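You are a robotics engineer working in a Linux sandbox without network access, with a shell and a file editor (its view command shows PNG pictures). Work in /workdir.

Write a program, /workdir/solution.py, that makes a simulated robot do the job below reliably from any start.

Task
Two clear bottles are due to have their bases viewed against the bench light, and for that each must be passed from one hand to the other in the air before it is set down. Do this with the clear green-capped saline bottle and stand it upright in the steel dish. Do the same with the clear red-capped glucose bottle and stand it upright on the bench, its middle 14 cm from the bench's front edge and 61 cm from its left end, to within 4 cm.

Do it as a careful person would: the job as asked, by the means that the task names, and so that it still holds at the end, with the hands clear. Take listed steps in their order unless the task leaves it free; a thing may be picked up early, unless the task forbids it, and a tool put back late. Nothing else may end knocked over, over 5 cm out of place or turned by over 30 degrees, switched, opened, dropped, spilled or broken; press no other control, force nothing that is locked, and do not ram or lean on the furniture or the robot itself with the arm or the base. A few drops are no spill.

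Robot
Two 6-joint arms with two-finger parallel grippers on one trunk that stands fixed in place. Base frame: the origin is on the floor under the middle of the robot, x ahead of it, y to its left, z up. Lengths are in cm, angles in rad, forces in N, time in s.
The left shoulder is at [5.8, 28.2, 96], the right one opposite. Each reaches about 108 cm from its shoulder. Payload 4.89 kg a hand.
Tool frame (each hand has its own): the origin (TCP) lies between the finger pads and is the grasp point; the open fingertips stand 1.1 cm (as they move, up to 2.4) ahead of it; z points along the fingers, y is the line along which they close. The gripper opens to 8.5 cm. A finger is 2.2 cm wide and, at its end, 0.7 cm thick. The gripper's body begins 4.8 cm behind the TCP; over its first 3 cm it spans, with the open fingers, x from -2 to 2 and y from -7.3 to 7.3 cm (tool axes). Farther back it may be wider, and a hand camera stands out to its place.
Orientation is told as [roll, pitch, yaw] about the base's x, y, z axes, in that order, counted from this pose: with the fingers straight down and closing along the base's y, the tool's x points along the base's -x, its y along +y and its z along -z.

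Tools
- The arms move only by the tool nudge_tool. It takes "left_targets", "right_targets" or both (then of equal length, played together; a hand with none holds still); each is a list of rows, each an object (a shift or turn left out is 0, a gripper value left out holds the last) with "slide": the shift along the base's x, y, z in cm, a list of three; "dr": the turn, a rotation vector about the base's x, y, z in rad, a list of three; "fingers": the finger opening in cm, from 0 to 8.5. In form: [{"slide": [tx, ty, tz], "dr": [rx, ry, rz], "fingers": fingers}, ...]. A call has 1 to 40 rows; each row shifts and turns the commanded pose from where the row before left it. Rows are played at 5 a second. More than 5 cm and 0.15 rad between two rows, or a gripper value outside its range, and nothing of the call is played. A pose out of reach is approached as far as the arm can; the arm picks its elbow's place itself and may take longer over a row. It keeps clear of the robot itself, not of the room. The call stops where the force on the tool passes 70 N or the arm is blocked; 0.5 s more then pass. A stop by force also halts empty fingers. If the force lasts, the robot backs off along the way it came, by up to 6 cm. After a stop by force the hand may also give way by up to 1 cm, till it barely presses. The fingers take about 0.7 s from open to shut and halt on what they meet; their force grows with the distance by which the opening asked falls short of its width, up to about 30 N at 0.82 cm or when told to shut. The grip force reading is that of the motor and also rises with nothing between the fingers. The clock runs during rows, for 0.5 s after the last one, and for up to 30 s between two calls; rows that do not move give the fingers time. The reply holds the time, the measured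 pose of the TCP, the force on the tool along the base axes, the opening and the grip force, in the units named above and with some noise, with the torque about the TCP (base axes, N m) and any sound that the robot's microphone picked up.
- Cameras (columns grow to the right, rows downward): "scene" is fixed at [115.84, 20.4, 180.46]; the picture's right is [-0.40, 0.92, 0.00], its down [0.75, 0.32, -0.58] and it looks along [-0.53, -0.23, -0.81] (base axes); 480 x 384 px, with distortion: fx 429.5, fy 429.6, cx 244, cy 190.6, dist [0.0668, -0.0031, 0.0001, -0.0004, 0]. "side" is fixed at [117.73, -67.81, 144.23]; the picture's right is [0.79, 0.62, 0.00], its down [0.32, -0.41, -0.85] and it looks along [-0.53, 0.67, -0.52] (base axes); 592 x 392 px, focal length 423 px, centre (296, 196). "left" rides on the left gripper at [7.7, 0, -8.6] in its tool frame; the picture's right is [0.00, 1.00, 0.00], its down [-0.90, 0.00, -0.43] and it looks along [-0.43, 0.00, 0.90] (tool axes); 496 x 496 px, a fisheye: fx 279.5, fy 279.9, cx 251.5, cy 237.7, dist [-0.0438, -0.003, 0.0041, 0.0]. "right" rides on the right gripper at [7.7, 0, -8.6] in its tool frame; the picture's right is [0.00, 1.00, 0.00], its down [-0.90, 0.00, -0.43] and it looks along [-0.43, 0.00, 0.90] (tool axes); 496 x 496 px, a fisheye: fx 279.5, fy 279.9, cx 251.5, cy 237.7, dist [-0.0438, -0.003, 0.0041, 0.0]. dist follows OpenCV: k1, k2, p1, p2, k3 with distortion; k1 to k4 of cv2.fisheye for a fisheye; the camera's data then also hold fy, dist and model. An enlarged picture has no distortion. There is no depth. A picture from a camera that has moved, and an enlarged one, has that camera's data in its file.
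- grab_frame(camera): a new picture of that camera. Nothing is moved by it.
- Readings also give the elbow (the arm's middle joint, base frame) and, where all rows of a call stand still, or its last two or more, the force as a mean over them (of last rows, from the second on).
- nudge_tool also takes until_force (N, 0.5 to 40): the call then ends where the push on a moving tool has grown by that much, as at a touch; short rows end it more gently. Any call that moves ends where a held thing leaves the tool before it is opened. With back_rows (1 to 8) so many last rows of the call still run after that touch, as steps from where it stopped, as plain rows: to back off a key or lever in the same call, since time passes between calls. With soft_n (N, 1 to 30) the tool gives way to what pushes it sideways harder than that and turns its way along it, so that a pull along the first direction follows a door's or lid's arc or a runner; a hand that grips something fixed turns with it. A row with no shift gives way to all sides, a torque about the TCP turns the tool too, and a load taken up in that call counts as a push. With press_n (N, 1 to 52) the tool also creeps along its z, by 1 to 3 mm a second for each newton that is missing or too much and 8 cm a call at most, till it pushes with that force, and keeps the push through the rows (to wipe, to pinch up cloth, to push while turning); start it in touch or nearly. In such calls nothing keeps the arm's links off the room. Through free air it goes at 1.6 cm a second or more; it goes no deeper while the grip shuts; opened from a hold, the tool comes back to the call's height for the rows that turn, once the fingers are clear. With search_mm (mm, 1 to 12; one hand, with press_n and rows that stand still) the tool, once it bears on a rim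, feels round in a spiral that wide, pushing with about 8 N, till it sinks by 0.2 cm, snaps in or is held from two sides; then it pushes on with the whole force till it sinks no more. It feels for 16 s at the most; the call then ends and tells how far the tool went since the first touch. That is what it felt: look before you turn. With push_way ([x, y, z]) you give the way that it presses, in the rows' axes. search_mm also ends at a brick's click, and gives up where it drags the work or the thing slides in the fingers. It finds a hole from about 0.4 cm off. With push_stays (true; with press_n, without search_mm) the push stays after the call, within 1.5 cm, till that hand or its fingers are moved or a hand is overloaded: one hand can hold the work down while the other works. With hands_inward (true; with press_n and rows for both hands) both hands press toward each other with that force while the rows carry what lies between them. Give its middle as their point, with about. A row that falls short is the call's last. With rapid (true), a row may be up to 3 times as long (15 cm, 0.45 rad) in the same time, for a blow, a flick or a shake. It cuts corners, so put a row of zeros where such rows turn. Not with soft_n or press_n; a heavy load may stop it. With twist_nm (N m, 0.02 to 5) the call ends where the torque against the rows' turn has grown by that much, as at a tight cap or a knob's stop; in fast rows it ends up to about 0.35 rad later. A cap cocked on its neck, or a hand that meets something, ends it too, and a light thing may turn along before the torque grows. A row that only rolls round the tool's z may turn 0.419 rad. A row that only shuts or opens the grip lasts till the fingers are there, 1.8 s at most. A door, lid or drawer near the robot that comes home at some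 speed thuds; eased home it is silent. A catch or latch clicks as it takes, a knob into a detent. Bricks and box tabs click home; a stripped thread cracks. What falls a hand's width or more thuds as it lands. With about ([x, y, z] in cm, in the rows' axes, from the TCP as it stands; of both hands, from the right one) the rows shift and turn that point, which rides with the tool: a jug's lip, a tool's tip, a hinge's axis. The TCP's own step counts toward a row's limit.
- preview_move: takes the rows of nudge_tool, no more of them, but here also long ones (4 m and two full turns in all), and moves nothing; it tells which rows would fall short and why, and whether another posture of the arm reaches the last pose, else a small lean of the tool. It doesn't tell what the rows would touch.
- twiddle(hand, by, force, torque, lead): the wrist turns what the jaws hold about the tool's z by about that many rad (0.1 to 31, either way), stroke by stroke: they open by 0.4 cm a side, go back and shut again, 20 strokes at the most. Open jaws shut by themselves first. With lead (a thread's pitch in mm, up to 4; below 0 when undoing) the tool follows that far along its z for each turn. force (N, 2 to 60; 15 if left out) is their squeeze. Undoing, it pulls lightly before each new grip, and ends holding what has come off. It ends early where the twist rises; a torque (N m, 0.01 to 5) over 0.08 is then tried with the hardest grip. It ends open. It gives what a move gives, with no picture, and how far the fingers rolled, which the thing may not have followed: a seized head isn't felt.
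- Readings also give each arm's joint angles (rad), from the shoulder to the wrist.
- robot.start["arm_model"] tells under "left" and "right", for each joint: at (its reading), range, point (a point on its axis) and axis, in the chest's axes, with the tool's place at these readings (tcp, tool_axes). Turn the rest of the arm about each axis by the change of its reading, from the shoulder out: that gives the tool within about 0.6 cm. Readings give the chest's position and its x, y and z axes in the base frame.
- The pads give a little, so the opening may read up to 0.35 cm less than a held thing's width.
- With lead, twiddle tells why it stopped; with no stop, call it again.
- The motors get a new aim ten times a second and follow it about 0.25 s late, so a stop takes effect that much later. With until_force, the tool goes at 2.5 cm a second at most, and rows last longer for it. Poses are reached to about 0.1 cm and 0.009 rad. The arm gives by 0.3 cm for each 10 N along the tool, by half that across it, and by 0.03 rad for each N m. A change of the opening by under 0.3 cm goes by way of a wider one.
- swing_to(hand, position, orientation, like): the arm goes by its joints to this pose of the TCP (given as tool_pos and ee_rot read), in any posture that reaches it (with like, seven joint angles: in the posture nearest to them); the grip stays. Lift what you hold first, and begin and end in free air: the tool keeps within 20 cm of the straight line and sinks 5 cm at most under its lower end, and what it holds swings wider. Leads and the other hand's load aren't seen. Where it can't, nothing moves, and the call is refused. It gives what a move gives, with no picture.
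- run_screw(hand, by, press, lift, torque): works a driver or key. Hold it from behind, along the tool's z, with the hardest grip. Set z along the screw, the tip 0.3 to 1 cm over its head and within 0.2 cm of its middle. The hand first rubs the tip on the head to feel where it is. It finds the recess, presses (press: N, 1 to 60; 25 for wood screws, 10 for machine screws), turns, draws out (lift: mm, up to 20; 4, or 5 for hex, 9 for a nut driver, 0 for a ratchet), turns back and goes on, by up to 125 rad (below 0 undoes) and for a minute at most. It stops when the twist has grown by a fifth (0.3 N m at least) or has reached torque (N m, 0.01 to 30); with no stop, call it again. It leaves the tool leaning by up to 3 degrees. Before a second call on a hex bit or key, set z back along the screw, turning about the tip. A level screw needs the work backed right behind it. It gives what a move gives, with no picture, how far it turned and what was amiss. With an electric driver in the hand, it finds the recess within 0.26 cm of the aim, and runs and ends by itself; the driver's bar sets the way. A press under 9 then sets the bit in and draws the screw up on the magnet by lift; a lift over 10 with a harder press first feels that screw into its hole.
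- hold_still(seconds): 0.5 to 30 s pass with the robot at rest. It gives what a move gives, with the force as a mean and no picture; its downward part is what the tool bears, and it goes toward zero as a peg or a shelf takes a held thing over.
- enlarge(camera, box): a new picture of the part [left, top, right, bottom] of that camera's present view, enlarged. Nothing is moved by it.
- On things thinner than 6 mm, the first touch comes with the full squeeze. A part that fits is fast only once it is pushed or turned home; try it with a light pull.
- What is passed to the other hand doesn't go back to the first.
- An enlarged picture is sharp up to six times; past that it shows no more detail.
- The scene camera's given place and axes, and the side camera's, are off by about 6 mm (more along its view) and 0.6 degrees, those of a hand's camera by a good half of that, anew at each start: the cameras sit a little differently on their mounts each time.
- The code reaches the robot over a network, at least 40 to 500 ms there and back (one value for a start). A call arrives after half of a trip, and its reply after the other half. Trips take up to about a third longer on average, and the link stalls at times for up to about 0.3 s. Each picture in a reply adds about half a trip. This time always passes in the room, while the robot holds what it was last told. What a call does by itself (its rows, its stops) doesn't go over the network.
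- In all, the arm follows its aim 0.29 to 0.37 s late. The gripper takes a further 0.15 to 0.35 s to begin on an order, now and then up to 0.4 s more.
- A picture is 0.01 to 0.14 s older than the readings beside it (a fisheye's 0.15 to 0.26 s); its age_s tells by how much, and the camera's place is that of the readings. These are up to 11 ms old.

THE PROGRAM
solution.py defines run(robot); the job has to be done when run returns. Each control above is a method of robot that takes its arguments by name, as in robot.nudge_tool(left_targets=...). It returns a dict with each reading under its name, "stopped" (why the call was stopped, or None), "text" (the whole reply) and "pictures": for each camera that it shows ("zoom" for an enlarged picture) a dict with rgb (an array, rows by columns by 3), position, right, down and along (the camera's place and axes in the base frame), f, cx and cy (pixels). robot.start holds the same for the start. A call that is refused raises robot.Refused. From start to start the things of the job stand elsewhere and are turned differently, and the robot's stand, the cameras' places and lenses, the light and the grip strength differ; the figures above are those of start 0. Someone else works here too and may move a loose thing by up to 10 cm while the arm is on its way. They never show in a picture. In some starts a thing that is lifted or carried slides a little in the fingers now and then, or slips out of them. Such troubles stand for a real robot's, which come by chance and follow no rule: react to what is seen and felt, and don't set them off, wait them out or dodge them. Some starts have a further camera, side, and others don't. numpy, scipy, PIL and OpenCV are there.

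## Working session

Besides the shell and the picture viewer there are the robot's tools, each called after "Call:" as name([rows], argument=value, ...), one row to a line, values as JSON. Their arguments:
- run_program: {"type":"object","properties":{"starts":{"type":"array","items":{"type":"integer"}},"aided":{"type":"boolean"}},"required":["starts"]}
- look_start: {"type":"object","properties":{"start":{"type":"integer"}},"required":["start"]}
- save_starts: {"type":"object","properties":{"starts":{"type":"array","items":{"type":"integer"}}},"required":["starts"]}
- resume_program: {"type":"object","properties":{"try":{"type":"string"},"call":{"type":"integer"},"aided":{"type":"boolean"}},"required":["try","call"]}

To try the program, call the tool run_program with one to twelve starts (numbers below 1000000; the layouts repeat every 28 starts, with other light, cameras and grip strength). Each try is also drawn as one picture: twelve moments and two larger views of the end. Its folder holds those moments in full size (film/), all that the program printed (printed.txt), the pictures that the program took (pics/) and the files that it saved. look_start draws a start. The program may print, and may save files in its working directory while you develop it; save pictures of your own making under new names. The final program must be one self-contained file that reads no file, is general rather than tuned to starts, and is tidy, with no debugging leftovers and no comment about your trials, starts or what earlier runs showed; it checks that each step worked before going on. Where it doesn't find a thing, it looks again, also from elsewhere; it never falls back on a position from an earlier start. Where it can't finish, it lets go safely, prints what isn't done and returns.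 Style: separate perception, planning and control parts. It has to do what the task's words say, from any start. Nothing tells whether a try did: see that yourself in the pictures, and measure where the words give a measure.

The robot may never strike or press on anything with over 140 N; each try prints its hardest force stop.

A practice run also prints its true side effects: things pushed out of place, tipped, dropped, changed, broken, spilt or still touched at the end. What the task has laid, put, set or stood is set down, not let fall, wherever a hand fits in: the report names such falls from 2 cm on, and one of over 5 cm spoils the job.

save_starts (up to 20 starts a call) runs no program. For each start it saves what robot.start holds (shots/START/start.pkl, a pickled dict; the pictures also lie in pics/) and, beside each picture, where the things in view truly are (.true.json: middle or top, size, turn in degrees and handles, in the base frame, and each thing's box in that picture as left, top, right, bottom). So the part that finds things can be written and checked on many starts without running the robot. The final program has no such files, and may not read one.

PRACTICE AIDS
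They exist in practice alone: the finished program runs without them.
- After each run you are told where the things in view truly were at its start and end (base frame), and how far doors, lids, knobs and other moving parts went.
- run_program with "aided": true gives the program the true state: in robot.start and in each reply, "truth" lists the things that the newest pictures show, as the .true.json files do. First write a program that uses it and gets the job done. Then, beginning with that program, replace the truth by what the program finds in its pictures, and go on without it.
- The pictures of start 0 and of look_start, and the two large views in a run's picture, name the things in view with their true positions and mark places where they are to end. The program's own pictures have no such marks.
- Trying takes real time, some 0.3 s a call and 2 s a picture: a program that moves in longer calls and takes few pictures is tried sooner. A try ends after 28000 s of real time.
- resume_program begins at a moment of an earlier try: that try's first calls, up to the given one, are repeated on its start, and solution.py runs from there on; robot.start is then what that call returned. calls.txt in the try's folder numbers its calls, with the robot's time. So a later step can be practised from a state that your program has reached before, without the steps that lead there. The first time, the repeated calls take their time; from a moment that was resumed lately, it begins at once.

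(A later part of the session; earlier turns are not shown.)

```bash
cd /workdir && cmp solution.py runs/028_start227/solution.py && cmp solution.py runs/026_start200/solution.py && echo same && python3 - <<'E'
import numpy as np
R={212:((70.6,-21.8),(70.4,-22.3),(74.0,38.8),(103.5,9.5)),213:((81.6,-34.9),(81.6,-34.6),(83.1,28.7),(113.5,-0.5)),
214:((81.4,-34.3),(81.1,-34.4),(84.1,39.0),(113.5,9.5)),215:((77.9,-29.5),(78.2,-29.8),(83.9,29.0),(113.5,-0.5)),
216:((72.2,-31.2),(72.2,-31.1),(73.6,29.1),(103.5,-0.5)),217:((75.4,-43.2),(75.3,-43.5),(78.7,34.3),(108.5,4.5)),
218:((69.0,-38.2),(69.0,-38.2),(73.5,34.0),(103.5,4.5)),219:((79.4,-26.8),(79.5,-26.7),(83.4,38.9),(113.5,9.5)),
220:((77.9,-34.0),(77.9,-33.7),(78.3,33.6),(108.5,4.5)),221:((76.0,-47.9),(76.2,-47.4),(78.7,33.8),(108.5,4.5)),
222:((74.8,-47.1),(74.8,-47.1),(78.7,29.3),(108.5,-0.5)),223:((85.0,-28.6),(85.2,-28.4),(83.6,34.1),(113.5,4.5)),
224:((79.1,-25.6),(79.3,-25.6),(79.2,34.2),(108.5,4.5)),225:((77.4,-42.8),(77.0,-43.0),(78.5,29.0),(108.5,-0.5)),
226:((75.2,-34.7),(74.8,-35.0),(79.2,29.1),(108.5,-0.5)),227:((72.9,-33.0),(73.0,-33.0),(78.5,38.7),(108.5,9.5))}
print('worst saline %.2f'%max(np.hypot(s[0]-d[0],s[1]-d[1]) for s,d,g,t in R.values()),
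      'worst glucose %.2f'%max(np.hypot(g[0]-t[0]+43.5-14,t[1]+90.5-g[1]-61) for s,d,g,t in R.values()))
E
echo "tries with a slip: $(grep -l Trouble runs/02[678]_*/printed.txt | wc -l)"; echo "with a bottle leaving the fingers: $(grep -l 'left the tool' runs/02[678]_*/printed.txt | wc -l)"; echo "fallen over: $(grep -l 'fallen' runs/02[678]_*/printed.txt | wc -l)"; grep -nE "^\s*#|  # " solution.py | grep -vE "=====|----" | cut -c1-150
```

```text
same
worst saline 0.54 worst glucose 0.95
tries with a slip: 9
with a bottle leaving the fingers: 5
fallen over: 0
20:# The job
25:# The things
29:CAP_MIDDLE = 15.0                   # above the bottle's base
30:CAP_PROFILE = ((1.75, 0.98), (1.87, 0.85), (1.87, -0.6), (1.75, -0.95))     # radius, height over its middle
32:DISH_RIM, DISH_FLOOR = 2.0, 0.4     # above the bench
33:DISH_WALL = 1.3                     # from the rim to the flat floor
34:DISH_RINGS = (                      # inset from the rim, height, and weight: edges count for, plain steel against
37:# The robot
55:# Geometry
186:# Perception
189:GATE = 4.0                          # standard deviations within which two sightings are of one thing
190:STANDING, LYING = [UP], level(rad(np.arange(0.0, 180.0, 20.0)))     # the axes that a cap may have
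502:# Planning
519:LIGHT_HOLD = 3.55                   # the opening asked for where a cap is to pivot between the pads
520:HANGING = 16.5                      # from the TCP down to the base of a bottle that has swung upright so
522:PASS_HEIGHT = 7.0                   # of the bottle's base over the bench
523:CARRY_HEIGHT = 3.5                  # clear of the dish's rim, yet so low that a bottle that slips lands upright
524:PASS_ANGLE = rad(108)               # between the two hands' headings
525:FAR_LOOK, NEAR_LOOK, BACK_OFF = 16.0, 8.5, 12.0     # distances from a bottle
528:# An arm has two postures, for a level hand and for one that points down, and swings between their homes.
535:# Poses from which the left hand's camera looks down on the bench's left end, and a hand's camera over the bench.
542:# Balls (x, y, z, radius) that fill the open hand, in its tool frame, and a bottle, from its foot.
549:# Boxes to stay out of, as low and high corners in the bench's measures (from front, from left, above).
554:FREE_STRIP = (7.0, 20.0)            # from the front edge: where a bottle may be carried or passed
743:# Control
746:BRISK, CARRYING, GENTLE = (4.5, 0.13), (2.0, 0.08), (1.5, 0.08)     # most cm and rad in a row
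884:# The job
887:ATTEMPTS, DEAD_ENDS = 20, 3         # the most for each bottle
907:    foot: np.ndarray = None         # while it is upright
908:    fallen_cap: np.ndarray = None   # while it lies
```

View /workdir/runs/028_start221/film.png

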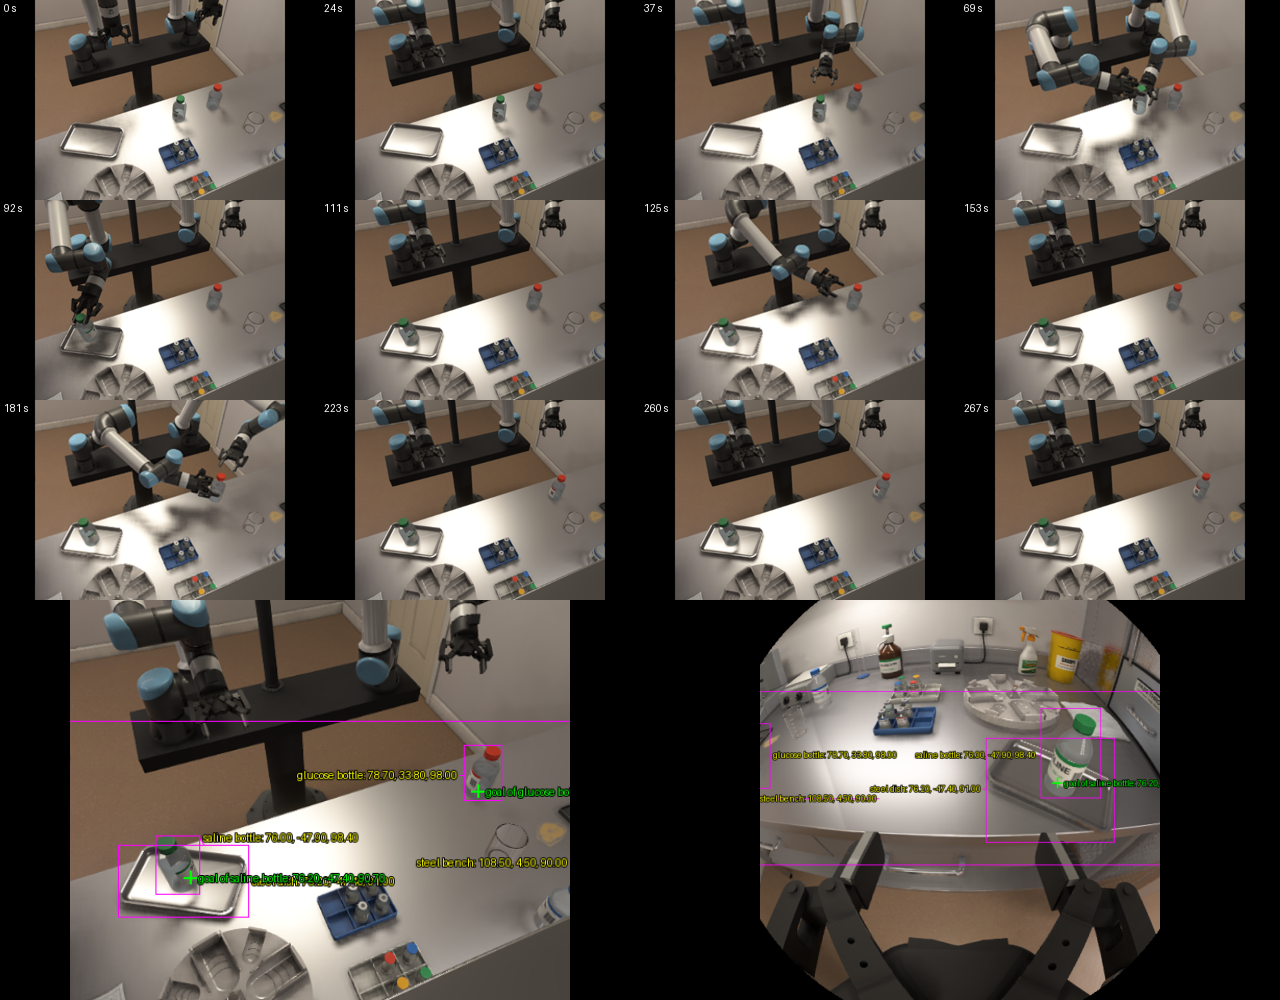

